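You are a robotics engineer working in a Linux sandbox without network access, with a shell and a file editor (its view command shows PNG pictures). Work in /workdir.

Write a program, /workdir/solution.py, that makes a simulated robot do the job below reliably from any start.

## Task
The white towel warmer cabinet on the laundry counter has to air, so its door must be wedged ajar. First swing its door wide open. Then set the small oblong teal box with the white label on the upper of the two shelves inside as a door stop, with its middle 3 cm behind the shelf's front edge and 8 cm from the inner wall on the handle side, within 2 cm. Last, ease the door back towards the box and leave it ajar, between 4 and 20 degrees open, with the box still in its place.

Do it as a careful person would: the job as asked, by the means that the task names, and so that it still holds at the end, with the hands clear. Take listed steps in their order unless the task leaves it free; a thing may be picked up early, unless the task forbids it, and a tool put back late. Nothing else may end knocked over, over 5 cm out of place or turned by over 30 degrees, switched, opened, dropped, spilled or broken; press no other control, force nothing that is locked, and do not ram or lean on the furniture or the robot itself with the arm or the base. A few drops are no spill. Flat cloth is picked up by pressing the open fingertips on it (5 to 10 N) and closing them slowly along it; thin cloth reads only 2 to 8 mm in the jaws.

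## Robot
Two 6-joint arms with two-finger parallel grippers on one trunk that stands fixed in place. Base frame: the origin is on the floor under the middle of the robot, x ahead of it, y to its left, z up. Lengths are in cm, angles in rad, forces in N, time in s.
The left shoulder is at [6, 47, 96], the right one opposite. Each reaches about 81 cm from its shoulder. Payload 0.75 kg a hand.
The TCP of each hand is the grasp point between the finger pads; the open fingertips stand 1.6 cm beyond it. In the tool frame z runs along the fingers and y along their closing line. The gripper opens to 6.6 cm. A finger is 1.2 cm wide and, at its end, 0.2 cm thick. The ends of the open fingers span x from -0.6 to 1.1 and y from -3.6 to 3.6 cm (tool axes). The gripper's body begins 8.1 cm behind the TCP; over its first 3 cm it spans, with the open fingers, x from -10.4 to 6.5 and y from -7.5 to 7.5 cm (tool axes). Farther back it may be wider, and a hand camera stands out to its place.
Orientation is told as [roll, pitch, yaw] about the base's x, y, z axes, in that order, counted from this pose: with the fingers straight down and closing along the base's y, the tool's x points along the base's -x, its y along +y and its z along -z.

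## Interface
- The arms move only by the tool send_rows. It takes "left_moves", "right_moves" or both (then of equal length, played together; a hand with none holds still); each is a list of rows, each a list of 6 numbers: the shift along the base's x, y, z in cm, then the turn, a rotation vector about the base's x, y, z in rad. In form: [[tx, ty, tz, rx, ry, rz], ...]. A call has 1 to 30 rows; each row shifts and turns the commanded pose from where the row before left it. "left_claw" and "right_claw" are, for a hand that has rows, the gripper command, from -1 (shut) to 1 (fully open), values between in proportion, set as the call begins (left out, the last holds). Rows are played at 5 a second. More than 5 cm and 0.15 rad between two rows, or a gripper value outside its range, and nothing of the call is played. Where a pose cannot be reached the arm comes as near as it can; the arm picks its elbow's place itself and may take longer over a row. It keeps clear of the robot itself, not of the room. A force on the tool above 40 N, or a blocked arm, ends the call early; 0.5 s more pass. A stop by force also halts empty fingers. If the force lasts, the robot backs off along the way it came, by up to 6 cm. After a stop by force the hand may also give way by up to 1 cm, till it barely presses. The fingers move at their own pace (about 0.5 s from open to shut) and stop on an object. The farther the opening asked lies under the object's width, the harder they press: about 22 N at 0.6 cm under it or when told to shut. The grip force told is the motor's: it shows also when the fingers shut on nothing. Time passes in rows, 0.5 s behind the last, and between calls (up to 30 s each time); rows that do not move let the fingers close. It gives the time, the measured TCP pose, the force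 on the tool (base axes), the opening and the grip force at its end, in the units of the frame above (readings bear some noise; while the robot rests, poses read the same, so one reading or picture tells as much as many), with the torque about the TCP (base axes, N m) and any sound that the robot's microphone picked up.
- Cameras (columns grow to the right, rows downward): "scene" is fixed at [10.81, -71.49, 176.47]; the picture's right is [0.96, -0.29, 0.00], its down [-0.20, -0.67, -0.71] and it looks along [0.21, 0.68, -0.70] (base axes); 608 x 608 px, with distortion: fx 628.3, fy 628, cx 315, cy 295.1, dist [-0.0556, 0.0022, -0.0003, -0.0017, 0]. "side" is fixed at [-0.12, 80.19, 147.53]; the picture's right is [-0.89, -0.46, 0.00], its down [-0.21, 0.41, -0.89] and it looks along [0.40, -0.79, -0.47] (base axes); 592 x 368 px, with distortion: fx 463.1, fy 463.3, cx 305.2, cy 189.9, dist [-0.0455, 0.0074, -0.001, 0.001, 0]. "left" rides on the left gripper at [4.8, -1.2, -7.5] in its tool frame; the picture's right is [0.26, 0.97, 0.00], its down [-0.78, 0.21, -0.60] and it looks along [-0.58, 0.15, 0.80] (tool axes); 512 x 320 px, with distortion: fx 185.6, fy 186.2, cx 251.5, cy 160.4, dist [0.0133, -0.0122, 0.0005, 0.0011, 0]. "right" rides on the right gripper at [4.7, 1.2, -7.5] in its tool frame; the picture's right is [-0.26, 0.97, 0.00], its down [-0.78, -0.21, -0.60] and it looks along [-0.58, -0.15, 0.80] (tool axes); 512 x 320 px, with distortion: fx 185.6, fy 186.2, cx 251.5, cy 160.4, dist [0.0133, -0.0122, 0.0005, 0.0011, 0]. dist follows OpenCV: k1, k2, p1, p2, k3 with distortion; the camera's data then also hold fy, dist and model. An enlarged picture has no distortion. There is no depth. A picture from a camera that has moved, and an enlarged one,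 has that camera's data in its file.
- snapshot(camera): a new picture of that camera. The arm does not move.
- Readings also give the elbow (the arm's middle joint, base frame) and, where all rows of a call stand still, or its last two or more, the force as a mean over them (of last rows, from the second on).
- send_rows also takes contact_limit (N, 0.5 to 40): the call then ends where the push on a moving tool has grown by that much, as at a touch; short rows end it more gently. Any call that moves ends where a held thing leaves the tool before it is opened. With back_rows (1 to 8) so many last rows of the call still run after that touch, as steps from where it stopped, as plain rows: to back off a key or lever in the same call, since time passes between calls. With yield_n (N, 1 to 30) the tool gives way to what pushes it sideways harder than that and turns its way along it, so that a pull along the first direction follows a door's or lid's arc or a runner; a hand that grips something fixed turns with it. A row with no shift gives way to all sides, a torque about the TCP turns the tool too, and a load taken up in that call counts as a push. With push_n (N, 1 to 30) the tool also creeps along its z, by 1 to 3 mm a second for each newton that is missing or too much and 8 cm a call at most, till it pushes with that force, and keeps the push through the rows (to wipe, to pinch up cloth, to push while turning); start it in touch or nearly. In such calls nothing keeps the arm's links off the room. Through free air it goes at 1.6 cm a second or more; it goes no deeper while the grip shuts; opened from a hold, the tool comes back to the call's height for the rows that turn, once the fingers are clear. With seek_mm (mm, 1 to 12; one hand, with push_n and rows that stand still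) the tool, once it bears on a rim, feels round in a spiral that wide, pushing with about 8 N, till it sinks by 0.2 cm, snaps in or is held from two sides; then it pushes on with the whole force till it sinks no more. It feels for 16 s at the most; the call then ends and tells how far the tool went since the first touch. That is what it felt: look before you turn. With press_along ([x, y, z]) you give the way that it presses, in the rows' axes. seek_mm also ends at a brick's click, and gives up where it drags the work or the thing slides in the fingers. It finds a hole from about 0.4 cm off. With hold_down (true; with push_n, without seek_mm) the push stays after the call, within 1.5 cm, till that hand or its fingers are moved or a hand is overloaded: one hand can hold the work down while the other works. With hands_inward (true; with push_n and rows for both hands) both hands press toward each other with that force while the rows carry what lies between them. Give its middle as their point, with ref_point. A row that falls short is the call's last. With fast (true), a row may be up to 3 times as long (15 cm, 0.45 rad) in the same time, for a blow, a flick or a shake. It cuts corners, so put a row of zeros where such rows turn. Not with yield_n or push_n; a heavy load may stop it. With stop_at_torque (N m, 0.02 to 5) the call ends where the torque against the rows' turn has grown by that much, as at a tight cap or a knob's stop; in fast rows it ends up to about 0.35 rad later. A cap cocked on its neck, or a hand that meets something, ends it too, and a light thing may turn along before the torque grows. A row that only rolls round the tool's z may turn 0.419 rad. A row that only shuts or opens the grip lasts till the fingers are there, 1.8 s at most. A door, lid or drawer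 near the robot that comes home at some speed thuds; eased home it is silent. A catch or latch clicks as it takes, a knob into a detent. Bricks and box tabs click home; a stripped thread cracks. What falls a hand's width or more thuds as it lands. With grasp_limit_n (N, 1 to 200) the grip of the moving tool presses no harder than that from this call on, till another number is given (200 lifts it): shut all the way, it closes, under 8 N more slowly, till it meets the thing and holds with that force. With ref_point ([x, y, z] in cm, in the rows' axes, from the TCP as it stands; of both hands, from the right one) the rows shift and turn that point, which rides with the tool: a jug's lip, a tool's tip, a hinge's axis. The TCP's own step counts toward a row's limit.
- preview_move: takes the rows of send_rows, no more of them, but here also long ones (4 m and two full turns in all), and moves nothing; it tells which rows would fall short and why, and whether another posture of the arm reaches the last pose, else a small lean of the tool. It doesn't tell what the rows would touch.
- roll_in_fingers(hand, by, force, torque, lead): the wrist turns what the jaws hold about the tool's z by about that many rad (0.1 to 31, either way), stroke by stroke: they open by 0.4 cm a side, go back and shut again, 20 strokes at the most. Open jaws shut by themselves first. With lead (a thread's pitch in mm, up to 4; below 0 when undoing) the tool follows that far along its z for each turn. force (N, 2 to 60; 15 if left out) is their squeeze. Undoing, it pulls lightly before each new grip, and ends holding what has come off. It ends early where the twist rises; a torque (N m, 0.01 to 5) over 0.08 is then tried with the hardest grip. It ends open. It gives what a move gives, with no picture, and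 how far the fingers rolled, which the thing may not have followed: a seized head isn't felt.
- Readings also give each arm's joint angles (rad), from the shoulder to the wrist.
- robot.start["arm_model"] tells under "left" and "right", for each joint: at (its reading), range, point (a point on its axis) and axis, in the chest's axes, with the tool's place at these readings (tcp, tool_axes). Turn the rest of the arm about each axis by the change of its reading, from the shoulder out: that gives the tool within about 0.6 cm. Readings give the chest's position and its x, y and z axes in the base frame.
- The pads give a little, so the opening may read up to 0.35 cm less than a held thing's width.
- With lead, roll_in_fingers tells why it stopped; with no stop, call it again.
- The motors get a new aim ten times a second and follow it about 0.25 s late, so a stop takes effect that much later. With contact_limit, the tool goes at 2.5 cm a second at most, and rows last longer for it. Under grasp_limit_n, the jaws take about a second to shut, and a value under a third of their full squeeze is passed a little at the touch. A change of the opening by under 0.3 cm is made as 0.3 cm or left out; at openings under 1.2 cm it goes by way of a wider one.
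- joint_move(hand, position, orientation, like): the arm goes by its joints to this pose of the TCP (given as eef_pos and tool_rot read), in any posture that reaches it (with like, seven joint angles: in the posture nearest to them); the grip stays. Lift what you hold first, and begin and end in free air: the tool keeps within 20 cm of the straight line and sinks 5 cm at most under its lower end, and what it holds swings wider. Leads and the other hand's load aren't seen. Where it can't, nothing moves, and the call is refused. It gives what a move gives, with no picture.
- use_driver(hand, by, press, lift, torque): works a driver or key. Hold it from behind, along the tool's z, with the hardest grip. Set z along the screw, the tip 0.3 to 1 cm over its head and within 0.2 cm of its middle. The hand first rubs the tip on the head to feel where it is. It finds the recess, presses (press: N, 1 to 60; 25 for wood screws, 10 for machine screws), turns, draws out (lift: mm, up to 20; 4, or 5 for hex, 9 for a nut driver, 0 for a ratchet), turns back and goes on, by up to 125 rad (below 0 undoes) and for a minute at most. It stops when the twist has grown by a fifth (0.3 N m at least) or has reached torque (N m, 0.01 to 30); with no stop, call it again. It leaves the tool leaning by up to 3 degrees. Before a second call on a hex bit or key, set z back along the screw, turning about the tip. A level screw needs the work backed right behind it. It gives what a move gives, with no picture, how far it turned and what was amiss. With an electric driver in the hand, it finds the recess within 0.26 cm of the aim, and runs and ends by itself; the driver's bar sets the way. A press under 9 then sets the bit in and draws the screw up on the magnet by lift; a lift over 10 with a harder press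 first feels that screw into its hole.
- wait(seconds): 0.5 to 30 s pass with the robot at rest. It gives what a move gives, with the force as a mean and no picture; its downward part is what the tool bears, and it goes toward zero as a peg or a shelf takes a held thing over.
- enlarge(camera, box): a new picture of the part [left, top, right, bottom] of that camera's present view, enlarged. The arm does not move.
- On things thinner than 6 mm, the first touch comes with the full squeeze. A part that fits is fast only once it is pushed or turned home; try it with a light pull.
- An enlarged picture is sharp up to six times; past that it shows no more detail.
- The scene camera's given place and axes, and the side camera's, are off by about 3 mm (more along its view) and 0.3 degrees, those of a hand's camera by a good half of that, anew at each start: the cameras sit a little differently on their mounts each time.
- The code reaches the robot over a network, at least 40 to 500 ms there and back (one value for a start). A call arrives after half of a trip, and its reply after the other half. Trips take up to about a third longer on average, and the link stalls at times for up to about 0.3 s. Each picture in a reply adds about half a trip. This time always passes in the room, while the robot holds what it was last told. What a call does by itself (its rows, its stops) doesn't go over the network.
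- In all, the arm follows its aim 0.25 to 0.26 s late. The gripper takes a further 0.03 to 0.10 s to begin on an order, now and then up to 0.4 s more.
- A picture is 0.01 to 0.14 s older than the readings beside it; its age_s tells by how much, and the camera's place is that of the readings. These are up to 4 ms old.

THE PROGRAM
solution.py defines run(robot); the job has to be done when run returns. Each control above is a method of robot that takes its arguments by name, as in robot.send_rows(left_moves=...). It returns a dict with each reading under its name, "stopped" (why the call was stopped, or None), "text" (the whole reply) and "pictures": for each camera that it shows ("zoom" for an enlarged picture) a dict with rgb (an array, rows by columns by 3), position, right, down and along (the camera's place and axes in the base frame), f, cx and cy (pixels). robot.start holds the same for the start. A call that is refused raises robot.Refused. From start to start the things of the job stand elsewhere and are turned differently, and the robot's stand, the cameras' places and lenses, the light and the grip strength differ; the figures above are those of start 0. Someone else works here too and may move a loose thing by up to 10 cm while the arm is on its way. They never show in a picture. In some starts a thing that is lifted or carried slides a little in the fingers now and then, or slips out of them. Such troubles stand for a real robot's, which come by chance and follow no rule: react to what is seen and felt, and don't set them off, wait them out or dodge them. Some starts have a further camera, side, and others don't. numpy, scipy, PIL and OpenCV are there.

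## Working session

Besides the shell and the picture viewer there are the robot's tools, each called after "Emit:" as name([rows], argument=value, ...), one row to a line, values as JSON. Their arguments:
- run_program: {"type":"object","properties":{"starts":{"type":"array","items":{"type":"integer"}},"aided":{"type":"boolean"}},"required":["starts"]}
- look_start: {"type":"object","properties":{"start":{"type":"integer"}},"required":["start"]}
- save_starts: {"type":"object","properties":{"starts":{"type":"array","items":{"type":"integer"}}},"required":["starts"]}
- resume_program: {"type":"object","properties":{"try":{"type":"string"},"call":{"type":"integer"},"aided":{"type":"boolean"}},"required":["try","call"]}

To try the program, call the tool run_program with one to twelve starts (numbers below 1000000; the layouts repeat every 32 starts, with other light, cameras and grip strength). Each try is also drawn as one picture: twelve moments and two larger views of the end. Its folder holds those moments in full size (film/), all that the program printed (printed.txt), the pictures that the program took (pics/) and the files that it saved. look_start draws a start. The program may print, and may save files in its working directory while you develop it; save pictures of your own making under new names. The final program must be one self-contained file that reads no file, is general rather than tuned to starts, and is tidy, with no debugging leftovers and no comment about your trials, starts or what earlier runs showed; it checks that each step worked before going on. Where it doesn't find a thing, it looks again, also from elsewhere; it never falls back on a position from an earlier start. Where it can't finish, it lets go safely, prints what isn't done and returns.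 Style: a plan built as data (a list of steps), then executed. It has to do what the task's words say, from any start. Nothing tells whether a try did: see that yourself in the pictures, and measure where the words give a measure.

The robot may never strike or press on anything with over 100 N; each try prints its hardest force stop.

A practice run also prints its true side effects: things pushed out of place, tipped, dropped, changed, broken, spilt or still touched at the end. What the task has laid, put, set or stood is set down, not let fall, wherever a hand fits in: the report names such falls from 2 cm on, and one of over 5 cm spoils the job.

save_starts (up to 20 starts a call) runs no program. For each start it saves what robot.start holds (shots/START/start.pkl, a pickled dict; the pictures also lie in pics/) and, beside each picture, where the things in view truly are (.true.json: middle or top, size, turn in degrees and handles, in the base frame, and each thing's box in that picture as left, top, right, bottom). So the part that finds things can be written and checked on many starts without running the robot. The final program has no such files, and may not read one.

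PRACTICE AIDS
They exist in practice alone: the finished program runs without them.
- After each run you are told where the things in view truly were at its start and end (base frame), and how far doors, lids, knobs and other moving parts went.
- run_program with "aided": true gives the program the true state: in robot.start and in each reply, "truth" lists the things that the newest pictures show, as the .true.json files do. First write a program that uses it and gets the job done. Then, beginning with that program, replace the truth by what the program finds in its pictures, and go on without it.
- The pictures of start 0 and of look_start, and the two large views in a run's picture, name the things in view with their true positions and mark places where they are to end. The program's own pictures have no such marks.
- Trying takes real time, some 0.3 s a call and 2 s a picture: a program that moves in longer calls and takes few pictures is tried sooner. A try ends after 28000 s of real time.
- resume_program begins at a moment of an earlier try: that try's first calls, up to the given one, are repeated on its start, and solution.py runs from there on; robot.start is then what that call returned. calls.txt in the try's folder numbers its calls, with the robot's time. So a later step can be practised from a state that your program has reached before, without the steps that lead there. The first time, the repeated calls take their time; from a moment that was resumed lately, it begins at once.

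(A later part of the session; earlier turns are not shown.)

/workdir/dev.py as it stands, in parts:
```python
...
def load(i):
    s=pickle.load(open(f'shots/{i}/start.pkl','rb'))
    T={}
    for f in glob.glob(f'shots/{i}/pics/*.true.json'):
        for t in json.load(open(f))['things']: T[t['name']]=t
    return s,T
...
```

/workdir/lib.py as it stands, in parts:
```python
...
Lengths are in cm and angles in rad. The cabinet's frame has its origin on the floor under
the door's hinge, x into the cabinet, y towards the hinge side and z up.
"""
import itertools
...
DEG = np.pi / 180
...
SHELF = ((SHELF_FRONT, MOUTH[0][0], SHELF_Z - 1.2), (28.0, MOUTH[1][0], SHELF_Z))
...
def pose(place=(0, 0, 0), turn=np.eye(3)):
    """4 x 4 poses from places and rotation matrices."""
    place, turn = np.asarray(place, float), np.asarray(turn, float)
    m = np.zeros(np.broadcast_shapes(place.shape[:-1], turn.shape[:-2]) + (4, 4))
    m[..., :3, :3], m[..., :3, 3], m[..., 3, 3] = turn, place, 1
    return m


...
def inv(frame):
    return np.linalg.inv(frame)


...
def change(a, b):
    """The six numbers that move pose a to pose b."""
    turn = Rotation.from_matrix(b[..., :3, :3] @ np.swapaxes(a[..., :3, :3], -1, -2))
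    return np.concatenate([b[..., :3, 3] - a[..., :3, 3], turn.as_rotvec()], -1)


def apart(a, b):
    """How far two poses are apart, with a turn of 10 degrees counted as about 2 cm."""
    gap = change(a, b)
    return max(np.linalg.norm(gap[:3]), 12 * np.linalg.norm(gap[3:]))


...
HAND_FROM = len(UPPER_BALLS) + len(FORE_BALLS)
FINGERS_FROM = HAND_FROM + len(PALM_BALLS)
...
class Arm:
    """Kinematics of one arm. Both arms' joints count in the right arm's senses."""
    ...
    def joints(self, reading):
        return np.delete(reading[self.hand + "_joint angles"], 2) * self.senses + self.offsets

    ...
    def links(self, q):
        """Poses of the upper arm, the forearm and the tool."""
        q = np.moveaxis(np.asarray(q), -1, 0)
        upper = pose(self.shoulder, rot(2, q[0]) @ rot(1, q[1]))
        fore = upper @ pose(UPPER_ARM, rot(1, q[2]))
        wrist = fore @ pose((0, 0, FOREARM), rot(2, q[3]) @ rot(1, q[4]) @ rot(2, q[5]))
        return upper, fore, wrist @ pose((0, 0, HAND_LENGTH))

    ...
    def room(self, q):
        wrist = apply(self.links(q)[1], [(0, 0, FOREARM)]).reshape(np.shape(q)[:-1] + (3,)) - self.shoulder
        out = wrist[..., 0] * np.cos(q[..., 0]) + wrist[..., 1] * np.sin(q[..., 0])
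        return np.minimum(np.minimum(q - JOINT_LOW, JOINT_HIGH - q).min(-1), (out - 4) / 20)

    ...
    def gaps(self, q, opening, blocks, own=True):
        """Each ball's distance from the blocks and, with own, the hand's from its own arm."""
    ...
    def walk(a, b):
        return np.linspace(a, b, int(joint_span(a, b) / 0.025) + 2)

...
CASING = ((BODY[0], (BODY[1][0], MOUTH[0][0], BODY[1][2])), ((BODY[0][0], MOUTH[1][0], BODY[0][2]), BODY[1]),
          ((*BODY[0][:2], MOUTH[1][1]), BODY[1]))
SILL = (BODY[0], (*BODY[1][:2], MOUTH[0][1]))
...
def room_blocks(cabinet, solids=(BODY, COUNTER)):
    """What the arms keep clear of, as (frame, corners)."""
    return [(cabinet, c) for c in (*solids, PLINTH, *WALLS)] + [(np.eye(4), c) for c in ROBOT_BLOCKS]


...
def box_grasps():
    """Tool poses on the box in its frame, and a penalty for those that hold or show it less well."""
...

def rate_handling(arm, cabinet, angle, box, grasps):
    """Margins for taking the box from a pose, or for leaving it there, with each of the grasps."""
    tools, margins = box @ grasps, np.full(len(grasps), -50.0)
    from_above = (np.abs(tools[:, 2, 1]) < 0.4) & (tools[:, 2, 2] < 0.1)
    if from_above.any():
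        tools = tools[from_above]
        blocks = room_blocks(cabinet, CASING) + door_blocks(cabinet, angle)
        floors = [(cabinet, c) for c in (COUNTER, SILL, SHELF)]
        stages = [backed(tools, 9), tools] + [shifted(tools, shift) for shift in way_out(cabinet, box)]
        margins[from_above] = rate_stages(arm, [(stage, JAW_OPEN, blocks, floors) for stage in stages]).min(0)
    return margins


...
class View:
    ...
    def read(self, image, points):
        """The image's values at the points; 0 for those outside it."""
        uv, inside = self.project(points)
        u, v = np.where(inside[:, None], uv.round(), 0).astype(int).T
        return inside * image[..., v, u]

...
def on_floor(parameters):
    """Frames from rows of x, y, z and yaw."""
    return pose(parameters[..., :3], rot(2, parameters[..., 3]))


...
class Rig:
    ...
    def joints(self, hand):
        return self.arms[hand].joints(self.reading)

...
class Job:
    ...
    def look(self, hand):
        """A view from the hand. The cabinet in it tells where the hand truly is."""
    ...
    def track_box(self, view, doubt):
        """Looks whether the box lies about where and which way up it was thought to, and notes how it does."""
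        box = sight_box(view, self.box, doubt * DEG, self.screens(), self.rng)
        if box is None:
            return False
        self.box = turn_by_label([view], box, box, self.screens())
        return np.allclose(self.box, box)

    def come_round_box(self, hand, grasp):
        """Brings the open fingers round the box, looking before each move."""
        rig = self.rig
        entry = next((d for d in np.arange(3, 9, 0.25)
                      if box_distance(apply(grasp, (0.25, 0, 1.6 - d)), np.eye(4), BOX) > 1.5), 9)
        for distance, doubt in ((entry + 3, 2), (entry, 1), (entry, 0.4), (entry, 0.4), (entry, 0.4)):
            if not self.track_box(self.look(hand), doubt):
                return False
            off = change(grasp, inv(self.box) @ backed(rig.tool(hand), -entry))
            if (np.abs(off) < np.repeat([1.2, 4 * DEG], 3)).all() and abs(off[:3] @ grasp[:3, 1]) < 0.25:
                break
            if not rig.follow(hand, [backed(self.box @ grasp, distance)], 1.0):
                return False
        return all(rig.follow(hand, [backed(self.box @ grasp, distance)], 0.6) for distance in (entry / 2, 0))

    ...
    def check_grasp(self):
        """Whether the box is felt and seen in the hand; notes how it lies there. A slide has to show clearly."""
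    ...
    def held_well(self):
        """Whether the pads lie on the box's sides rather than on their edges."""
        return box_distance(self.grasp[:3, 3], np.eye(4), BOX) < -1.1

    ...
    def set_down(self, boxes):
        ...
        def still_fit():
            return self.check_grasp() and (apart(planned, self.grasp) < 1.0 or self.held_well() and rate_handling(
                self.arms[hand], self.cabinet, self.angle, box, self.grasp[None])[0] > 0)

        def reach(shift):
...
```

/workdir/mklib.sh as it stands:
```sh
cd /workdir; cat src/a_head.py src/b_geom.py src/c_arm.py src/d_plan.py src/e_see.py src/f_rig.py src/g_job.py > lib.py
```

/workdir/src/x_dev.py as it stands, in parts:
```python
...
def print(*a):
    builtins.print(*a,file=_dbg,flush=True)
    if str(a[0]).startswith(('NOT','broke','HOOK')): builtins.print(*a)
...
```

```bash
cd /workdir && ls runs/056_start4011/pics | tr '\n' ' ' | cut -c1-3000; echo; cat mont.py; cat mkdev.sh; sed -n 20,42p runs/056_start4011/debug.txt | cut -c1-220; grep -n HOOK runs/056_start4011/debug.txt
```

```text
000_left.json 000_left.png 000_right.json 000_right.png 000_scene.json 000_scene.png 000_side.json 000_side.png 001_scene.json 001_scene.png 002_side.json 002_side.png 003_left.json 003_left.png 004_right.json 004_right.png 007_right.json 007_right.png 009_right.json 009_right.png 012_right.json 012_right.png 024_scene.json 024_scene.png 025_side.json 025_side.png 035_scene.json 035_scene.png 036_side.json 036_side.png 040_scene.json 040_scene.png 041_side.json 041_side.png 047_right.json 047_right.png 048_scene.json 048_scene.png 049_side.json 049_side.png 050_scene.json 050_scene.png 051_side.json 051_side.png 055_right.json 055_right.png 058_right.json 058_right.png 060_right.json 060_right.png 063_right.json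 063_right.png 065_right.json 065_right.png 071_scene.json 071_scene.png 072_side.json 072_side.png 076_right.json 076_right.png 078_right.json 078_right.png 081_right.json 081_right.png 099_scene.json 099_scene.png 100_scene.json 100_scene.png 101_side.json 101_side.png 105_right.json 105_right.png 107_right.json 107_right.png 109_right.json 109_right.png 114_right.json 114_right.png 116_right.json 116_right.png 117_right.json 117_right.png 124_right.json 124_right.png 126_right.json 126_right.png 132_scene.json 132_scene.png 133_side.json 133_side.png 138_right.json 138_right.png 140_right.json 140_right.png 142_right.json 142_right.png 147_right.json 147_right.png 149_right.json 149_right.png 153_right.json 153_right.png 155_right.json 155_right.png 159_right.json 159_right.png 164_right.json 164_right.png 165_scene.json 165_scene.png 166_side.json 166_side.png 177_scene.json 177_scene.png 178_side.json 178_side.png 180_scene.json 180_scene.png 181_side.json 181_side.png 190_scene.json 190_scene.png 191_side.json 191_side.png 194_scene.json 194_scene.png 195_side.json 195_side.png 199_right.json 199_right.png 200_scene.json 200_scene.png 201_side.json 201_side.png 203_scene.json 203_scene.png 204_side.json 204_side.png 

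import cv2,numpy as np,sys
def mont(files,out,cols=4,w=480,labels=None):
    ims=[]
    for k,f in enumerate(files):
        im=cv2.imread(f) if isinstance(f,str) else f
        s=w/im.shape[1]; im=cv2.resize(im,None,fx=s,fy=s,interpolation=cv2.INTER_AREA if s<1 else cv2.INTER_CUBIC)
        lab=labels[k] if labels else (f if isinstance(f,str) else str(k))
        cv2.putText(im,str(lab)[-40:],(3,14),0,0.45,(0,255,255),1)
        ims.append(im)
    rows=[]
    for r in range(0,len(ims),cols):
        rr=ims[r:r+cols];H=max(i.shape[0] for i in rr)
        row=np.zeros((H,w*cols,3),np.uint8)
        for k,i in enumerate(rr): row[:i.shape[0],k*w:k*w+i.shape[1]]=i[:,:w]
        rows.append(row)
    cv2.imwrite(out,np.vstack(rows))
if __name__=='__main__':
    mont(sys.argv[4:],sys.argv[1],int(sys.argv[2]),int(sys.argv[3]))
cd /workdir; sh mklib.sh; (cat lib.py; echo; echo "NO_SIDE=${1:-0}"; cat src/x_dev.py; echo; [ -n "$2" ] && cat src/$2) > solution.py; python -c "import ast;ast.parse(open('solution.py').read())"
   #21 t54 r 6 [ 24.9  -2.1 104.6] F [ -2 -22  -6] w 0.0 26.1 [ 1.5  0.7  0.9 -0.8  1.9  1.8] 
   #22 t58 r 14 [17.  -0.5 95.8] F [ 6 22  4] w 0.0 26.7 [1.3 0.7 0.9 0.1 1.8 0.9] 
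   #23 t62 r 14 [ 25.7  -2.7 118.8] F [13 16 11] w 0.0 25.9 [ 0.9  0.2  1.   0.7  1.5 -0.1] 
   #24 t66 r 14 [ 43.3  -9.5 112.4] F [-18  -7  -4] w 0.0 26.2 [ 0.4  0.5  1.1  1.4  1.6 -1.6] 
   #25 t70 r 18 [ 32.8   2.6 110.7] F [ 8  4 -3] w 0.0 26.0 [ 0.8  0.4  1.4  1.4  1.1 -1.7] 
   #26 t74 r 17 [ 28.   16.5 111.5] F [ -8 -18  -3] w 0.0 26.0 [ 1.1  0.5  1.1  1.3  0.6 -1.3] 
  door #28 93.0 lead 101 expected 92.9 true 93.4
   #29 t78 r 4 [ 28.2  18.4 111.6] F [ -9 -19  -3] w 0.0 25.9 [ 1.1  0.6  1.   1.2  0.6 -1.2] 
   #30 t80 r 5 [ 28.6  15.  111.4] F [10 20  1] w 0.0 25.7 [ 1.   0.5  1.2  1.3  0.7 -1.3] 
  door #32 96.5 lead 95 expected 96.0 true 96.6
done: swing the door wide open
   #33 t85 r 11 [ 33.9   1.6 103.8] F [10 16  2] w 0.0 25.9 [1.  0.3 1.3 0.1 0.9 0.1] 
   #34 t88 r 11 [ 43.9 -12.2 109.8] F [ 9 14  2] w 0.0 26.1 [ 1.   0.2  1.4 -0.8  1.1  1.2] 
   #35 t91 r 6 [ 44.  -12.3 109.8] F [ 6 10  1] w 6.6 0.1 [ 1.   0.2  1.4 -0.8  1.1  1.2] 
  look #36 [ 0.03  0.02 -0.37] [-0.7 -0.2  0.4] merit 100
  door #38 96.5 lead 105 expected 96.5 true 96.6
done: look into the open cabinet
  door #40 96.5 lead 98 expected 96.5 true 96.6
  search box #40 (array([ 43.53, -25.79,  83.22]), 0, -1) merit 242 ([43.7, -25.9, 83.7], -90.0, 0)
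  label top+000 -> back-180 [0.   1.55 0.   1.51 0.   2.33 0.   1.53]
done: find the box
  plan pick 1.9 back-180 right [ 0.  -0.  -0.6] dip 59 rests 31 Sup-180
   #41 t114 r 18 [ 45.9 -18.8 104. ] F [-12  -4  -3] w 6.6 0.1 [ 0.4  0.1  1.7  0.8  0.8 -1.4] 
101:HOOK case 5 #79 [46.0, -24.5, 83.7] yaw 91.0 tilt 0
```

```bash
cd /workdir && P=runs/056_start4011/pics && python mont.py v/m1.png 3 512 $P/050_scene.png $P/055_right.png $P/058_right.png $P/060_right.png $P/063_right.png $P/065_right.png $P/071_scene.png; cat runs/056_start4011/calls.txt | sed -n 48,72p | cut -c1-200; ls runs/056_start4011 runs/056_start4011/film | head -40
```

```text
48 129.2 s send_rows
49 129.5 s snapshot
50 132.3 s send_rows
51 132.6 s snapshot
52 135.4 s send_rows
53 136.9 s send_rows
54 139.6 s send_rows
55 141.7 s send_rows
56 142.0 s snapshot
57 142.4 s snapshot
58 160.7 s send_rows
59 164.8 s send_rows
60 165.0 s snapshot
61 168.2 s send_rows
62 168.4 s snapshot
63 171.5 s send_rows
64 171.7 s snapshot
65 175.4 s send_rows
66 177.4 s send_rows
67 179.6 s send_rows
68 181.1 s send_rows
69 185.2 s send_rows
70 188.8 s send_rows
71 192.1 s send_rows
72 193.4 s send_rows
runs/056_start4011:
calls.txt
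debug.txt
film
film.png
log.pkl
pics
printed.txt
solution.py

runs/056_start4011/film:
00_0s.png
01_33s.png
02_54s.png
03_85s.png
04_114s.png
05_142s.png
06_192s.png
07_215s.png
08_265s.png
09_366s.png
10_396s.png
11_420s.png
```

View /workdir/v/m1.png

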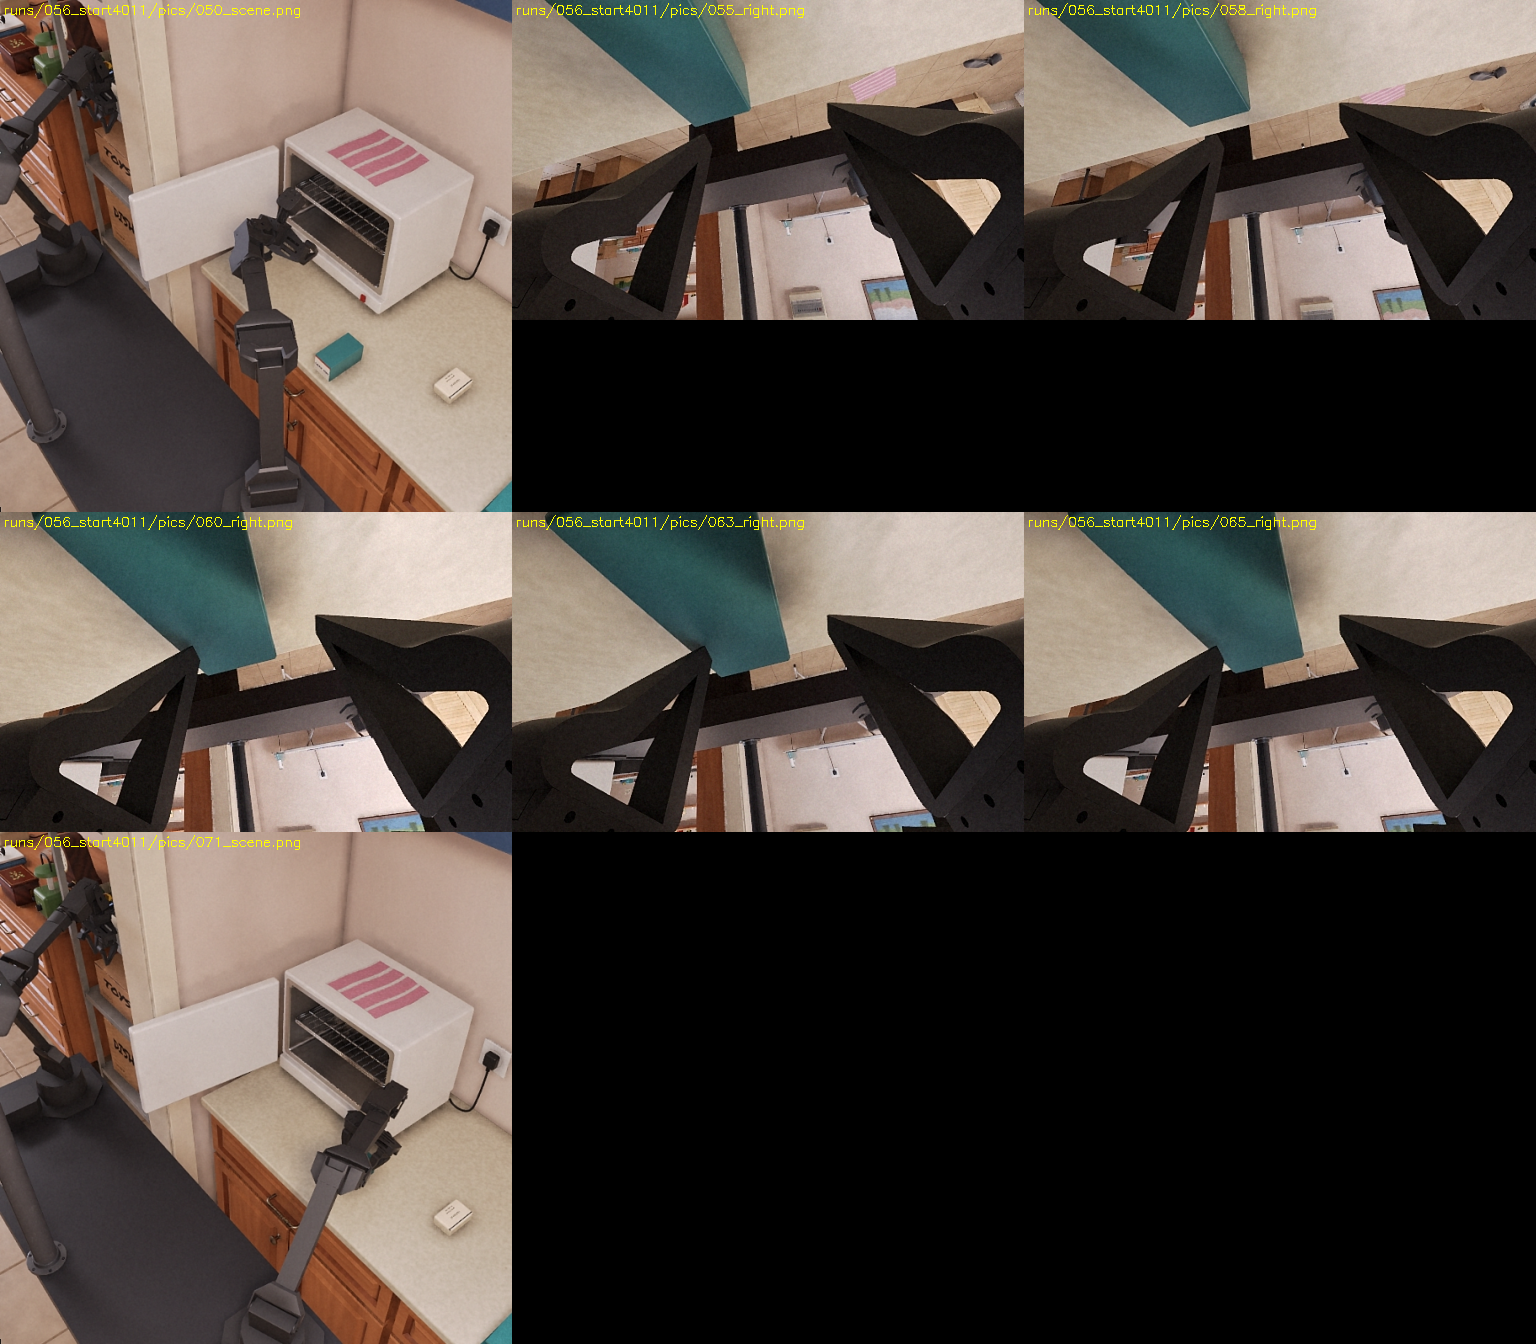

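```bash
cd /workdir && cat src/x_dev.py | head -80; sed -n 1,12p runs/056_start4011/debug.txt | cut -c1-200
```

```text
import pickle,time
np.set_printoptions(suppress=True,linewidth=220)
import builtins
_dbg=open('debug.txt','w') if __name__!='solution' else None
def print(*a):
    builtins.print(*a,file=_dbg,flush=True)
    if str(a[0]).startswith(('NOT','broke','HOOK')): builtins.print(*a)
def yaw_of(f): return np.arctan2(f[1,0],f[0,0])
def lie(b):
    if abs(b[2,0])>.7: return 'S%s%+04.0f'%('up' if b[2,0]<0 else 'DN',np.arctan2(b[1,2],b[0,2])/DEG)
    return '%s%+04.0f'%('top' if b[2,2]>.7 else 'back' if b[2,2]<-.7 else 'side',np.arctan2(b[1,0],b[0,0])/DEG)
class Spy:
    def __init__(s,r): s.r=r; s.start=r.start; s.Refused=r.Refused; s.truth={t['name']:t for t in r.start.get('truth',[])};s.n=0;s.log=[];s.last=r.start
    def __getattr__(s,n):
        def f(**k):
            o=getattr(s.r,n)(**k);s.n+=1
            for t in o.get('truth',[]): s.truth[t['name']]=t
            if 'time_s' in o: s.last=o
            if n=='send_rows':
                h='left' if 'left_moves' in k else 'right'
                ex=[l for l in o['text'].split('\n') if not l.startswith(('left','right','chest','time','stops so far'))]
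                print('   #%d t%.0f'%(s.n,o['time_s']),h[0],len(k[h+'_moves']),np.round(o[h+'_eef_pos'],1),'F',np.round(o[h+'_wrist_force']).astype(int),'w',o[h+'_grip_width'],o[h+'_gripper_force'],np.round(np.delete(o[h+'_joint angles'],2),1),ex or '')
            if n=='snapshot':
                s.log.append(dict(n=s.n,id=id(o['pictures'][k['camera']]),cam=k['camera'],reading={a:b for a,b in s.last.items() if a not in('pictures','text','truth')},pic=dict(o['pictures'][k['camera']],rgb=cv2.imencode('.png',o['pictures'][k['camera']]['rgb'])[1]),truth=dict(s.truth),fits=[]))
            return o
        return f
def _wrap(name,after):
    f=globals()[name]
    def g(*a,**k):
        r=f(*a,**k);after(r,*a,**k);return r
    globals()[name]=g
_run=run
def run(robot):
    spy=Spy(robot);J=[];depth=[0]
    if NO_SIDE: spy.start=dict(spy.start,pictures={k:v for k,v in spy.start['pictures'].items() if k!='side'})
    if 'hook' in globals(): hook(spy,J)
    init=Job.__init__
    def init2(s,r): init(s,r);J.append(s)
    Job.__init__=init2
    def entry(v): return next(e for e in spy.log[::-1] if e['id']==id(v.picture))
    def tbox():
        b=spy.truth.get('slide box');return b and (b['centre'],b['yaw'],b['tilt'])
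    def a_tool(r,view,tool,cab,angle,*a):
        c=change(tool,r[0]);print('  look #%d'%spy.n,c[:3].round(2),(c[3:]/DEG).round(1),'merit %.0f'%r[1])
        spy.log[-1]['fits'].append(('cab',r[0]@inv(tool)@view.frame,cab,angle,r[1]))
    def a_box(r,views,*a,**k):
        if len(a)>4: return
        mk=shown_box_marks(views[0],r[0],a[2]);tr=views[0].traced(r[0],mk[(mk[:,6]==EDGE)&(mk[:,7]==1)])
        print('  box #%d'%spy.n,r[0][:3,3].round(2),'yaw %.1f pitch %.1f'%(yaw_of(r[0])/DEG,-np.arcsin(r[0][2,0])/DEG),'merit %.0f traced %.2f'%(r[1],tr),tbox())
        entry(views[0])['fits'].append(('box',views[0].frame,r[0],0,r[1]))
    def a_grasp(r,view,*a):
        gp=r[0];b=J[0].rig.tool(J[0].hand)@inv(gp)
        print('  held #%d'%spy.n,gp[:3,3].round(2),'dip %.1f'%(-np.arcsin((b@gp)[2,2])/DEG),'->',b[:3,3].round(2),'yaw %.1f pitch %.1f'%(yaw_of(b)/DEG,-np.arcsin(b[2,0])/DEG),'merit %.0f'%r[1],tbox())
        spy.log[-1]['fits'].append(('box',view.frame,inv(gp),0,r[1]))
    _wrap('fit_grasp',a_grasp)
    def a_sbox(r,views,*a):
        print('  search box #%d'%spy.n,r[0] is not None and (r[0][:3,3].round(2),round(yaw_of(r[0])/DEG),round(np.arcsin(r[0][2,0])/DEG)),'merit %.0f'%r[1],tbox())
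        if r[0] is not None:
            for v in views: entry(v)['fits'].append(('box',v.frame,r[0],0,r[1]))
    def a_door(r,views,cab,ex):
        print('  door #%d %.1f lead %.0f expected %.1f true'%(spy.n,r[0]/DEG,r[1],ex/DEG),spy.truth.get('towel warmer door',{}).get('now'))
        for v in views: entry(v)['fits'].append(('cab',v.frame,cab,r[0],r[1]))
    _wrap('fit_tool',a_tool);_wrap('fit_box',a_box);_wrap('search_box',a_sbox);_wrap('fit_door',a_door)
    _wrap('search_cabinet',lambda r,*a:print('  cabinet',r[0][:2].round(2),round(r[0][3]/DEG,2),'merit %.0f lead %.0f'%r[1:],spy.truth.get('towel warmer door',{}).get('pivot')))
    _wrap('plan_push',lambda r,*a:print('  plan push %.1f'%r[0],r[1],r[2][:3],(r[2][3:]/DEG).round(),'%.0f'%(r[3]/DEG)))
    _wrap('plan_pick',lambda r,arms,cab,ang,box:print('  plan pick %.1f'%r[0][0],lie(box),r[0][1],r[0][2][:3,3],'dip %.0f'%(-np.arcsin((box@r[0][2])[2,2])/DEG),'rests',len(r[1]),lie(r[1][0])))
    _wrap('turn_by_label',lambda r,views,box,ex,bl:print('  label',lie(ex),'->',lie(r),np.round([sum(label_evidence(v,f,bl) for v in views) for f in r@BOX_TURNS],2)))
    try: _run(spy)
    finally:
        pickle.dump(spy.log,open('log.pkl','wb'))
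        print('END',{h:((a.offsets/DEG).round(1),(a.shoulder-a.mount).round(1)) for h,a in J[0].arms.items()},'cpu %.0f'%time.process_time())
  cabinet [59.43 19.65] 0.07 merit 424 lead 424 [59.9, 19.8, 98.0]
done: find the cabinet
   #5 t20 r 10 [ 42.8 -23.1 111.7] F [9 8 5] w 6.6 0.1 [ 0.7 -0.2  1.8 -0.4  0.7  0.5] 
  look #6 [-0.68  0.74  0.55] [-1.8 -2.5  1.6] merit 117
   #7 t24 r 5 [ 47.2 -23.4 108.6] F [-11  -5  -5] w 6.6 0.0 [ 0.6 -0.1  1.8 -0.3  0.6  0.5] 
  look #8 [-0.14 -0.06  0.03] [-0.3 -0.4 -0.1] merit 90
   #9 t26 r 4 [ 51.4 -21.5 104.9] F [-10  -8  -2] w 6.6 0.0 [ 0.6  0.1  1.7 -0.3  0.5  0.5] 
  look #10 [-0.12 -0.05 -0.01] [ 0.1 -0.1 -0.1] merit 92
   #11 t29 r 3 [ 54.  -20.8 102.6] F [-12  -7  -1] w 6.6 0.1 [ 0.6  0.2  1.7 -0.4  0.5  0.5] 
   #12 t31 r 4 [ 56.5 -19.9 100.4] F [-12  -6   0] w 6.6 0.0 [ 0.5  0.3  1.6 -0.4  0.4  0.5] 
   #13 t33 r 6 [ 56.5 -19.6 100.5] F [-14  -7   0] w 1.06 33.4 [ 0.5  0.3  1.6 -0.4  0.4  0.5] 
   #14 t36 r 11 [ 51.9 -19.  100.4] F [11  6  4] w 1.06 33.2 [ 0.7  0.2  1.7 -0.7  0.5  1. ] 
```

```bash
cd /workdir && cat > k1.py <<'E'
import pickle,numpy as np,glob
from lib import *
np.set_printoptions(suppress=True,precision=2,linewidth=200)
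st=pickle.load(open(sorted(glob.glob('shots/*/start.pkl'))[0],'rb'))
log=pickle.load(open('runs/056_start4011/log.pkl','rb'))
cab=on_floor(np.array([59.43,19.65,0,0.07*DEG]))
arm=Arm('right',st)
for e in log:
    if 43<=e['n']<=57:
        q=arm.joints(e['reading'])
        g=arm.gaps(q,6.6,room_blocks(cab,CASING))[0]
        gs=arm.gaps(q,6.6,[(cab,SILL),(cab,SHELF)],False)[0]
        print(e['n'],e['cam'],'gap casing',g.min().round(2),g.argmin(),'sill',gs.min().round(2),gs.argmin(),HAND_FROM,FINGERS_FROM)
        for f in e['fits']:
            if f[0]=='box' and e['cam']=='right':
                grasps=box_grasps()[0]
                t=inv(f[2])@arm.links(q)[2]
                k=np.argmin([np.linalg.norm(change(x,t)[3:])+np.linalg.norm(x[:3,3]-(0,0,-0.6)) for x in grasps])
                print('   handling',rate_handling(arm,cab,96.5*DEG,f[2],grasps[k][None]),grasps[k][:3,3])
E
python k1.py
```

```text
43 right gap casing 2.13 24 sill 7.18 32 25 37
   handling [-2.23] [ 0.  -0.  -0.6]
45 right gap casing 0.42 24 sill 6.05 32 25 37
   handling [-2.23] [ 0.  -0.  -0.6]
47 right gap casing -0.33 23 sill 3.15 25 25 37
   handling [-2.23] [ 0.  -0.  -0.6]
49 right gap casing -0.25 23 sill 3.39 25 25 37
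   handling [-2.23] [ 0.  -0.  -0.6]
51 right gap casing -0.3 23 sill 3.17 25 25 37
   handling [-2.23] [ 0.  -0.  -0.6]
56 scene gap casing 1.8 24 sill 6.39 30 25 37
57 side gap casing 1.8 24 sill 6.39 30 25 37
```

```bash
cd /workdir && cp -r src src_bak8 && python - <<'E'
import re
p='src/g_job.py';s=open(p).read()
old='''    def come_round_box(self, hand, grasp):
        """Brings the open fingers round the box, looking before each move."""
        rig = self.rig
'''
new='''    def has_room(self, hand, box, grasp):
        """Whether the arm stays clear and within its reach with this grasp on the box in that pose."""
        return rate_handling(self.arms[hand], self.cabinet, self.angle, box, grasp[None])[0] > 0

    def come_round_box(self, hand, grasp):
        """Brings the open fingers round the box, looking before each move; follows a moved box if there is room."""
        rig, planned = self.rig, self.box
'''
assert old in s;s=s.replace(old,new)
old='''            if not self.track_box(self.look(hand), doubt):
                return False
            off ='''
new='''            if not self.track_box(self.look(hand), doubt):
                return False
            if apart(planned, self.box) > 1.5 and not self.has_room(hand, self.box, grasp):
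                return False
            off ='''
assert old in s;s=s.replace(old,new)
old='''            return self.check_grasp() and (apart(planned, self.grasp) < 1.0 or self.held_well() and rate_handling(
                self.arms[hand], self.cabinet, self.angle, box, self.grasp[None])[0] > 0)
'''
new='''            return self.check_grasp() and (apart(planned, self.grasp) < 1.0
                                           or self.held_well() and self.has_room(hand, box, self.grasp))
'''
assert old in s;s=s.replace(old,new)
open(p,'w').write(s)
p='src/f_rig.py';s=open(p).read().rstrip('\n')+'\n\n\n';open(p,'w').write(s)
p='src/a_head.py';s=open(p).read()
old='''the door's hinge, x into the cabinet, y towards the hinge side and z up.
'''
new='''the door's hinge, x into the cabinet, y towards the hinge side and z up. The box's frame has
the label on its -x end and z towards its top.
'''
assert old in s;s=s.replace(old,new);open(p,'w').write(s)
E
sh mklib.sh; awk 'length>120{print FILENAME": "FNR": "length}' lib.py; python -m pyflakes lib.py 2>&1 | head; python - <<'E'
import ast,re,collections
s=open('/workdir/lib.py').read();t=ast.parse(s)
names=set()
for n in ast.walk(t):
    if isinstance(n,(ast.FunctionDef,ast.ClassDef)): names.add(n.name)
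for n in t.body:
    if isinstance(n,ast.Assign):
        for x in ast.walk(n.targets[0]):
            if isinstance(x,ast.Name): names.add(x.id)
print([n for n in names if len(re.findall(r'\b'+n+r'\b',s))<2])
E
grep -n -B3 -A2 '^# -----' lib.py | cut -c1-80; grep -n -i -E 'start [0-9]|trial|debug|earlier' lib.py
```

```text
python3.13: No module named pyflakes
[]
45-WIDE, AJAR = 96 * DEG, 11 * DEG
46-
47-
48:# ---------------------------------------------------------------- geometry
49-
50-def options(*values):
--
133-    return np.linalg.norm(np.maximum(d, 0), axis=-1) + np.minimum(d.max(-1),
134-
135-
136:# ---------------------------------------------------------------- the arms'
137-
138-UPPER_ARM = np.array([6.0, 0.0, 30.0])
--
290-    return route
291-
292-
293:# ---------------------------------------------------------------- choosing 
294-
295-HANDLE_BLOCK = ((-4.6, -39.0, 95.0), (0.0, -37.6, 107.0))
--
560-    return max(found, key=lambda f: f[0][0])
561-
562-
563:# ---------------------------------------------------------------- seeing
564-
565-EDGE_BINS, SCALES = 8, (1.2, 1.7, 2.5, 4, 6, 9, 14)
--
1025-    return max(fits, key=lambda fit: fit[1], default=(None, 0.0))
1026-
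1027-
1028:# ---------------------------------------------------------------- moving t
1029-
1030-class Rig:
--
1151-        return False
1152-
1153-
1154:# ---------------------------------------------------------------- the step
1155-
1156-class Job:
--
1531-            self.clear_hands()
1532-
1533-
1534:# ---------------------------------------------------------------- the plan
1535-
1536-# A step that fails sends the plan back to the step whose act is named unde
```

```bash
cd /workdir && cp lib.py solution.py && cp lib.py solution_v5.py && python -c "import solution"
```

```text
(no output)
```

Emit:
run_program(starts=[7043,7044,7045,7046,7047,7048,7049,7050,7051,7052,7053,7054])

```text
start 7043: the program ran to its end; ended at 227 s after 100 calls; force stops 0; side effects: none; picture: runs/057_start7043/film.png
truly, at the start (base frame, cm): towel warmer door middle [61.3, -1.1, 100.9], turned to 0.0 degrees (shut 0.0, open 110.0); slide box middle [45.5, -28.1, 83.7], turned -90.0 degrees
truly, at the end (base frame, cm): towel warmer door middle [57.1, -1.0, 100.9], turned to 11.5 degrees (shut 0.0, open 110.0); slide box middle [66.8, -11.1, 103.5], turned -89.0 degrees; wrapped soap middle [61.2, -47.0, 82.4], turned 180.0 degrees; towel warmer switch middle [61.3, -16.0, 84.4], turned to -7.0 degrees (shut -7.0, open 7.0)
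truly, parts that move: towel warmer door turns from 0 (shut) to 110 (open) degrees: 0 at the start, 0 to 95.7 on the way, 11.5 at the end; towel warmer switch turns from -7 (shut) to 7 (open) degrees: -7 at the start, -7 to -7 on the way, -7 at the end; cleaning top drawer slides from 0 (shut) to 360 (open) mm: 0 at the start, 0 to 0 on the way, 0 at the end
done: find the cabinet
done: pull the door open by its handle
done: swing the door wide open
done: look into the open cabinet
done: find the box
done: pick up the box
done: set the box on the upper shelf
done: have the door wide open
done: check the box's place
done: ease the door back until it is ajar
done: check the door and the box through the gap
done: clear the hands

start 7044: the program ran to its end; ended at 234 s after 100 calls; force stops 0; side effects: none; picture: runs/057_start7044/film.png
truly, at the start (base frame, cm): towel warmer door middle [61.3, -1.1, 100.9], turned to 0.0 degrees (shut 0.0, open 110.0); slide box middle [43.6, -26.9, 83.7], turned -90.0 degrees
truly, at the end (base frame, cm): towel warmer door middle [57.2, -1.0, 100.9], turned to 11.3 degrees (shut 0.0, open 110.0); slide box middle [66.7, -11.0, 103.5], turned -90.0 degrees; top towel warmer shelf top [75.8, -1.0, 100.8], turned -90.0 degrees; wrapped soap middle [60.0, -45.4, 82.4], turned 180.0 degrees; towel warmer switch middle [61.3, -16.0, 84.4], turned to -7.0 degrees (shut -7.0, open 7.0)
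truly, parts that move: towel warmer door turns from 0 (shut) to 110 (open) degrees: 0 at the start, 0 to 96.1 on the way, 11.3 at the end; towel warmer switch turns from -7 (shut) to 7 (open) degrees: -7 at the start, -7 to -7 on the way, -7 at the end; cleaning top drawer slides from 0 (shut) to 360 (open) mm: 0 at the start, 0 to 0 on the way, 0 at the end
done: find the cabinet
done: pull the door open by its handle
done: swing the door wide open
done: look into the open cabinet
done: find the box
done: pick up the box
done: set the box on the upper shelf
done: have the door wide open
done: check the box's place
done: ease the door back until it is ajar
done: check the door and the box through the gap
done: clear the hands

start 7045: the program ran to its end; ended at 202 s after 91 calls; force stops 0; side effects: none; picture: runs/057_start7045/film.png
truly, at the start (base frame, cm): towel warmer door middle [61.3, 23.9, 100.9], turned to 0.0 degrees (shut 0.0, open 110.0); slide box middle [45.7, -3.4, 83.7], turned -90.0 degrees
truly, at the end (base frame, cm): towel warmer door middle [57.1, 24.0, 100.9], turned to 11.6 degrees (shut 0.0, open 110.0); slide box middle [66.8, 14.1, 103.5], turned -90.0 degrees; top towel warmer shelf top [75.8, 24.0, 100.8], turned -90.0 degrees; dish cloth middle [77.1, 23.8, 115.1], its own corners [[67.7, 33.7, 115.1], [67.1, 14.9, 115.1], [86.0, 14.3, 115.2], [86.5, 33.0, 115.2]], 100% lying open
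truly, parts that move: towel warmer door turns from 0 (shut) to 110 (open) degrees: 0 at the start, 0 to 96.6 on the way, 11.6 at the end; towel warmer switch turns from -7 (shut) to 7 (open) degrees: -7 at the start, -7 to -7 on the way, -7 at the end; cleaning top drawer slides from 0 (shut) to 360 (open) mm: 0 at the start, 0 to 0 on the way, 0 at the end
done: find the cabinet
done: pull the door open by its handle
done: swing the door wide open
done: look into the open cabinet
done: find the box
done: pick up the box
done: set the box on the upper shelf
done: have the door wide open
done: check the box's place
done: ease the door back until it is ajar
done: check the door and the box through the gap
done: clear the hands

start 7046: the program ran to its end; ended at 249 s after 102 calls; force stops 0; side effects: none; picture: runs/057_start7046/film.png
truly, at the start (base frame, cm): towel warmer door middle [61.3, -1.1, 100.9], turned to 0.0 degrees (shut 0.0, open 110.0); slide box middle [44.1, -26.3, 83.7], turned -90.0 degrees
truly, at the end (base frame, cm): towel warmer door middle [57.3, -1.0, 100.9], turned to 11.1 degrees (shut 0.0, open 110.0); slide box middle [66.8, -11.1, 103.5], turned -90.0 degrees; wrapped soap middle [60.0, -48.9, 82.4], turned -180.0 degrees; towel warmer switch middle [61.4, -16.0, 84.4], turned to -7.0 degrees (shut -7.0, open 7.0)
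truly, parts that move: towel warmer door turns from 0 (shut) to 110 (open) degrees: 0 at the start, 0 to 95.7 on the way, 11.1 at the end; towel warmer switch turns from -7 (shut) to 7 (open) degrees: -7 at the start, -7 to -7 on the way, -7 at the end; cleaning top drawer slides from 0 (shut) to 360 (open) mm: 0 at the start, 0 to 0 on the way, 0 at the end
done: find the cabinet
done: pull the door open by its handle
done: swing the door wide open
done: look into the open cabinet
done: find the box
done: pick up the box
done: set the box on the upper shelf
done: have the door wide open
done: check the box's place
done: ease the door back until it is ajar
done: check the door and the box through the gap
done: clear the hands

start 7047: the program ran to its end; ended at 226 s after 92 calls; force stops 0; side effects: none; picture: runs/057_start7047/film.png
truly, at the start (base frame, cm): towel warmer door middle [61.3, 23.9, 100.9], turned to 0.0 degrees (shut 0.0, open 110.0); slide box middle [44.8, -2.2, 83.7], turned -90.0 degrees
truly, at the end (base frame, cm): towel warmer door middle [57.6, 24.0, 100.9], turned to 10.1 degrees (shut 0.0, open 110.0); slide box middle [66.9, 13.9, 103.5], turned -89.0 degrees; top towel warmer shelf top [75.8, 24.0, 100.8], turned -90.0 degrees; dish cloth middle [77.1, 23.8, 115.1], its own corners [[67.7, 33.7, 115.1], [67.1, 14.9, 115.1], [86.0, 14.3, 115.2], [86.5, 33.0, 115.2]], 100% lying open
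truly, parts that move: towel warmer door turns from 0 (shut) to 110 (open) degrees: 0 at the start, 0 to 95.7 on the way, 10.1 at the end; towel warmer switch turns from -7 (shut) to 7 (open) degrees: -7 at the start, -7 to -7 on the way, -7 at the end; cleaning top drawer slides from 0 (shut) to 360 (open) mm: 0 at the start, 0 to 0 on the way, 0 at the end
done: find the cabinet
done: pull the door open by its handle
done: swing the door wide open
done: look into the open cabinet
done: find the box
done: pick up the box
done: set the box on the upper shelf
done: have the door wide open
done: check the box's place
done: ease the door back until it is ajar
done: check the door and the box through the gap
done: clear the hands

start 7048: the program ran to its end; ended at 212 s after 111 calls; force stops 5, the hardest at 44 N; side effects: none; picture: runs/057_start7048/film.png
truly, at the start (base frame, cm): towel warmer door middle [66.3, 23.9, 100.9], turned to 0.0 degrees (shut 0.0, open 110.0); slide box middle [49.1, -2.7, 83.7], turned -90.0 degrees
truly, at the end (base frame, cm): towel warmer door middle [62.3, 24.0, 100.9], turned to 10.9 degrees (shut 0.0, open 110.0); slide box middle [71.7, 14.3, 103.5], turned -100.0 degrees; top towel warmer shelf top [80.8, 24.0, 100.8], turned -90.0 degrees; dish cloth middle [82.1, 23.8, 115.1], its own corners [[72.7, 33.7, 115.1], [72.1, 14.9, 115.1], [91.0, 14.3, 115.2], [91.5, 33.0, 115.2]], 100% lying open
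truly, parts that move: towel warmer door turns from 0 (shut) to 110 (open) degrees: 0 at the start, 0 to 95.9 on the way, 10.9 at the end; towel warmer switch turns from -7 (shut) to 7 (open) degrees: -7 at the start, -7 to -7 on the way, -7 at the end; cleaning top drawer slides from 0 (shut) to 360 (open) mm: 0 at the start, 0 to 0 on the way, 0 at the end
done: find the cabinet
done: pull the door open by its handle
did not work: swing the door wide open
done: pull the door open by its handle
did not work: swing the door wide open
done: pull the door open by its handle
did not work: swing the door wide open
done: pull the door open by its handle
did not work: swing the door wide open
done: pull the door open by its handle
done: swing the door wide open
done: look into the open cabinet
done: find the box
done: pick up the box
done: set the box on the upper shelf
done: have the door wide open
done: check the box's place
done: ease the door back until it is ajar
done: check the door and the box through the gap
done: clear the hands

start 7049: the program ran to its end; ended at 200 s after 95 calls; force stops 0; side effects: none; picture: runs/057_start7049/film.png
truly, at the start (base frame, cm): towel warmer door middle [61.3, 23.9, 100.9], turned to 0.0 degrees (shut 0.0, open 110.0); slide box middle [45.7, -2.8, 83.7], turned -90.0 degrees
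truly, at the end (base frame, cm): towel warmer door middle [57.4, 24.0, 100.9], turned to 10.7 degrees (shut 0.0, open 110.0); slide box middle [66.8, 13.9, 103.5], turned -88.0 degrees; top towel warmer shelf top [75.8, 24.0, 100.8], turned -90.0 degrees; dish cloth middle [77.1, 23.8, 115.1], its own corners [[67.7, 33.7, 115.1], [67.1, 14.9, 115.1], [86.0, 14.3, 115.2], [86.5, 33.0, 115.2]], 100% lying open
truly, parts that move: towel warmer door turns from 0 (shut) to 110 (open) degrees: 0 at the start, 0 to 96.1 on the way, 10.7 at the end; towel warmer switch turns from -7 (shut) to 7 (open) degrees: -7 at the start, -7 to -7 on the way, -7 at the end; cleaning top drawer slides from 0 (shut) to 360 (open) mm: 0 at the start, 0 to 0 on the way, 0 at the end
done: find the cabinet
done: pull the door open by its handle
done: swing the door wide open
done: look into the open cabinet
done: find the box
done: pick up the box
done: set the box on the upper shelf
done: have the door wide open
done: check the box's place
done: ease the door back until it is ajar
done: check the door and the box through the gap
done: clear the hands

start 7050: the program ran to its end; ended at 244 s after 100 calls; force stops 0; side effects: none; picture: runs/057_start7050/film.png
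truly, at the start (base frame, cm): towel warmer door middle [61.3, -1.1, 100.9], turned to 0.0 degrees (shut 0.0, open 110.0); slide box middle [45.9, -28.7, 83.7], turned -90.0 degrees
truly, at the end (base frame, cm): towel warmer door middle [57.4, -1.0, 100.9], turned to 10.9 degrees (shut 0.0, open 110.0); slide box middle [66.7, -11.1, 103.5], turned -90.0 degrees; wrapped soap middle [58.7, -47.0, 82.4], turned 180.0 degrees; towel warmer switch middle [61.3, -16.0, 84.4], turned to -7.0 degrees (shut -7.0, open 7.0)
truly, parts that move: towel warmer door turns from 0 (shut) to 110 (open) degrees: 0 at the start, 0 to 96.3 on the way, 10.9 at the end; towel warmer switch turns from -7 (shut) to 7 (open) degrees: -7 at the start, -7 to -7 on the way, -7 at the end; cleaning top drawer slides from 0 (shut) to 360 (open) mm: 0 at the start, 0 to 0 on the way, 0 at the end
done: find the cabinet
done: pull the door open by its handle
done: swing the door wide open
done: look into the open cabinet
done: find the box
done: pick up the box
done: set the box on the upper shelf
done: have the door wide open
done: check the box's place
done: ease the door back until it is ajar
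done: check the door and the box through the gap
done: clear the hands

start 7051: the program ran to its end; ended at 326 s after 122 calls; force stops 0; side effects: none; picture: runs/057_start7051/film.png
truly, at the start (base frame, cm): towel warmer door middle [61.3, -1.1, 100.9], turned to 0.0 degrees (shut 0.0, open 110.0); slide box middle [43.7, -25.9, 83.7], turned -90.0 degrees
truly, at the end (base frame, cm): towel warmer door middle [57.3, -1.0, 100.9], turned to 10.9 degrees (shut 0.0, open 110.0); slide box middle [66.7, -11.3, 103.5], turned -85.0 degrees; wrapped soap middle [60.0, -48.4, 82.4], turned 180.0 degrees; towel warmer switch middle [61.3, -16.0, 84.4], turned to -7.0 degrees (shut -7.0, open 7.0)
truly, parts that move: towel warmer door turns from 0 (shut) to 110 (open) degrees: 0 at the start, 0 to 95.5 on the way, 10.9 at the end; towel warmer switch turns from -7 (shut) to 7 (open) degrees: -7 at the start, -7 to -7 on the way, -7 at the end; cleaning top drawer slides from 0 (shut) to 360 (open) mm: 0 at the start, 0 to 0 on the way, 0 at the end
done: find the cabinet
done: pull the door open by its handle
done: swing the door wide open
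done: look into the open cabinet
done: find the box
done: pick up the box
did not work: set the box on the upper shelf
done: find the box
done: pick up the box
done: set the box on the upper shelf
done: have the door wide open
done: check the box's place
done: ease the door back until it is ajar
done: check the door and the box through the gap
done: clear the hands

start 7052: the program ran to its end; ended at 249 s after 98 calls; force stops 0; side effects: none; picture: runs/057_start7052/film.png
truly, at the start (base frame, cm): towel warmer door middle [61.3, -1.1, 100.9], turned to 0.0 degrees (shut 0.0, open 110.0); slide box middle [46.1, -25.2, 83.7], turned -90.0 degrees
truly, at the end (base frame, cm): towel warmer door middle [57.1, -1.0, 100.9], turned to 11.6 degrees (shut 0.0, open 110.0); slide box middle [66.6, -11.0, 103.5], turned -85.0 degrees; wrapped soap middle [60.0, -45.6, 82.4], turned 180.0 degrees; towel warmer switch middle [61.3, -16.0, 84.4], turned to -7.0 degrees (shut -7.0, open 7.0)
truly, parts that move: towel warmer door turns from 0 (shut) to 110 (open) degrees: 0 at the start, 0 to 95.9 on the way, 11.6 at the end; towel warmer switch turns from -7 (shut) to 7 (open) degrees: -7 at the start, -7 to -7 on the way, -7 at the end; cleaning top drawer slides from 0 (shut) to 360 (open) mm: 0 at the start, 0 to 0 on the way, 0 at the end
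done: find the cabinet
done: pull the door open by its handle
done: swing the door wide open
done: look into the open cabinet
done: find the box
done: pick up the box
done: set the box on the upper shelf
done: have the door wide open
done: check the box's place
done: ease the door back until it is ajar
done: check the door and the box through the gap
done: clear the hands

start 7053: the program ran to its end; ended at 224 s after 100 calls; force stops 0; side effects: none; picture: runs/057_start7053/film.png
truly, at the start (base frame, cm): towel warmer door middle [61.3, -1.1, 100.9], turned to 0.0 degrees (shut 0.0, open 110.0); slide box middle [43.4, -28.6, 83.7], turned -90.0 degrees
truly, at the end (base frame, cm): towel warmer door middle [57.3, -1.0, 100.9], turned to 11.0 degrees (shut 0.0, open 110.0); slide box middle [66.8, -11.1, 103.5], turned -85.0 degrees; top towel warmer shelf top [75.8, -1.0, 100.8], turned -90.0 degrees; wrapped soap middle [61.2, -47.0, 82.4], turned -180.0 degrees; towel warmer switch middle [61.4, -16.0, 84.4], turned to -7.0 degrees (shut -7.0, open 7.0)
truly, parts that move: towel warmer door turns from 0 (shut) to 110 (open) degrees: 0 at the start, 0 to 96 on the way, 11 at the end; towel warmer switch turns from -7 (shut) to 7 (open) degrees: -7 at the start, -7 to -7 on the way, -7 at the end; cleaning top drawer slides from 0 (shut) to 360 (open) mm: 0 at the start, 0 to 0 on the way, 0 at the end
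done: find the cabinet
done: pull the door open by its handle
done: swing the door wide open
done: look into the open cabinet
done: find the box
done: pick up the box
done: set the box on the upper shelf
done: have the door wide open
done: check the box's place
done: ease the door back until it is ajar
done: check the door and the box through the gap
done: clear the hands

start 7054: the program ran to its end; ended at 216 s after 94 calls; force stops 0; side effects: none; picture: runs/057_start7054/film.png
truly, at the start (base frame, cm): towel warmer door middle [61.3, -1.1, 100.9], turned to 0.0 degrees (shut 0.0, open 110.0); slide box middle [44.2, -28.6, 83.7], turned -90.0 degrees
truly, at the end (base frame, cm): towel warmer door middle [57.6, -1.1, 100.9], turned to 10.2 degrees (shut 0.0, open 110.0); slide box middle [67.1, -11.2, 103.5], turned -85.0 degrees; wrapped soap middle [60.0, -45.4, 82.4], turned 180.0 degrees; towel warmer switch middle [61.3, -16.0, 84.4], turned to -7.0 degrees (shut -7.0, open 7.0); dish cloth middle [77.1, -1.3, 115.1], its own corners [[67.7, 8.6, 115.1], [67.1, -10.1, 115.1], [85.9, -10.8, 115.2], [86.5, 7.9, 115.2]], 100% lying open
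truly, parts that move: towel warmer door turns from 0 (shut) to 110 (open) degrees: 0 at the start, 0 to 95.9 on the way, 10.2 at the end; towel warmer switch turns from -7 (shut) to 7 (open) degrees: -7 at the start, -7 to -7 on the way, -7 at the end; cleaning top drawer slides from 0 (shut) to 360 (open) mm: 0 at the start, 0 to 0 on the way, 0 at the end
done: find the cabinet
done: pull the door open by its handle
done: swing the door wide open
done: look into the open cabinet
done: find the box
done: pick up the box
done: set the box on the upper shelf
done: have the door wide open
done: check the box's place
done: ease the door back until it is ajar
done: check the door and the box through the gap
done: clear the hands
```

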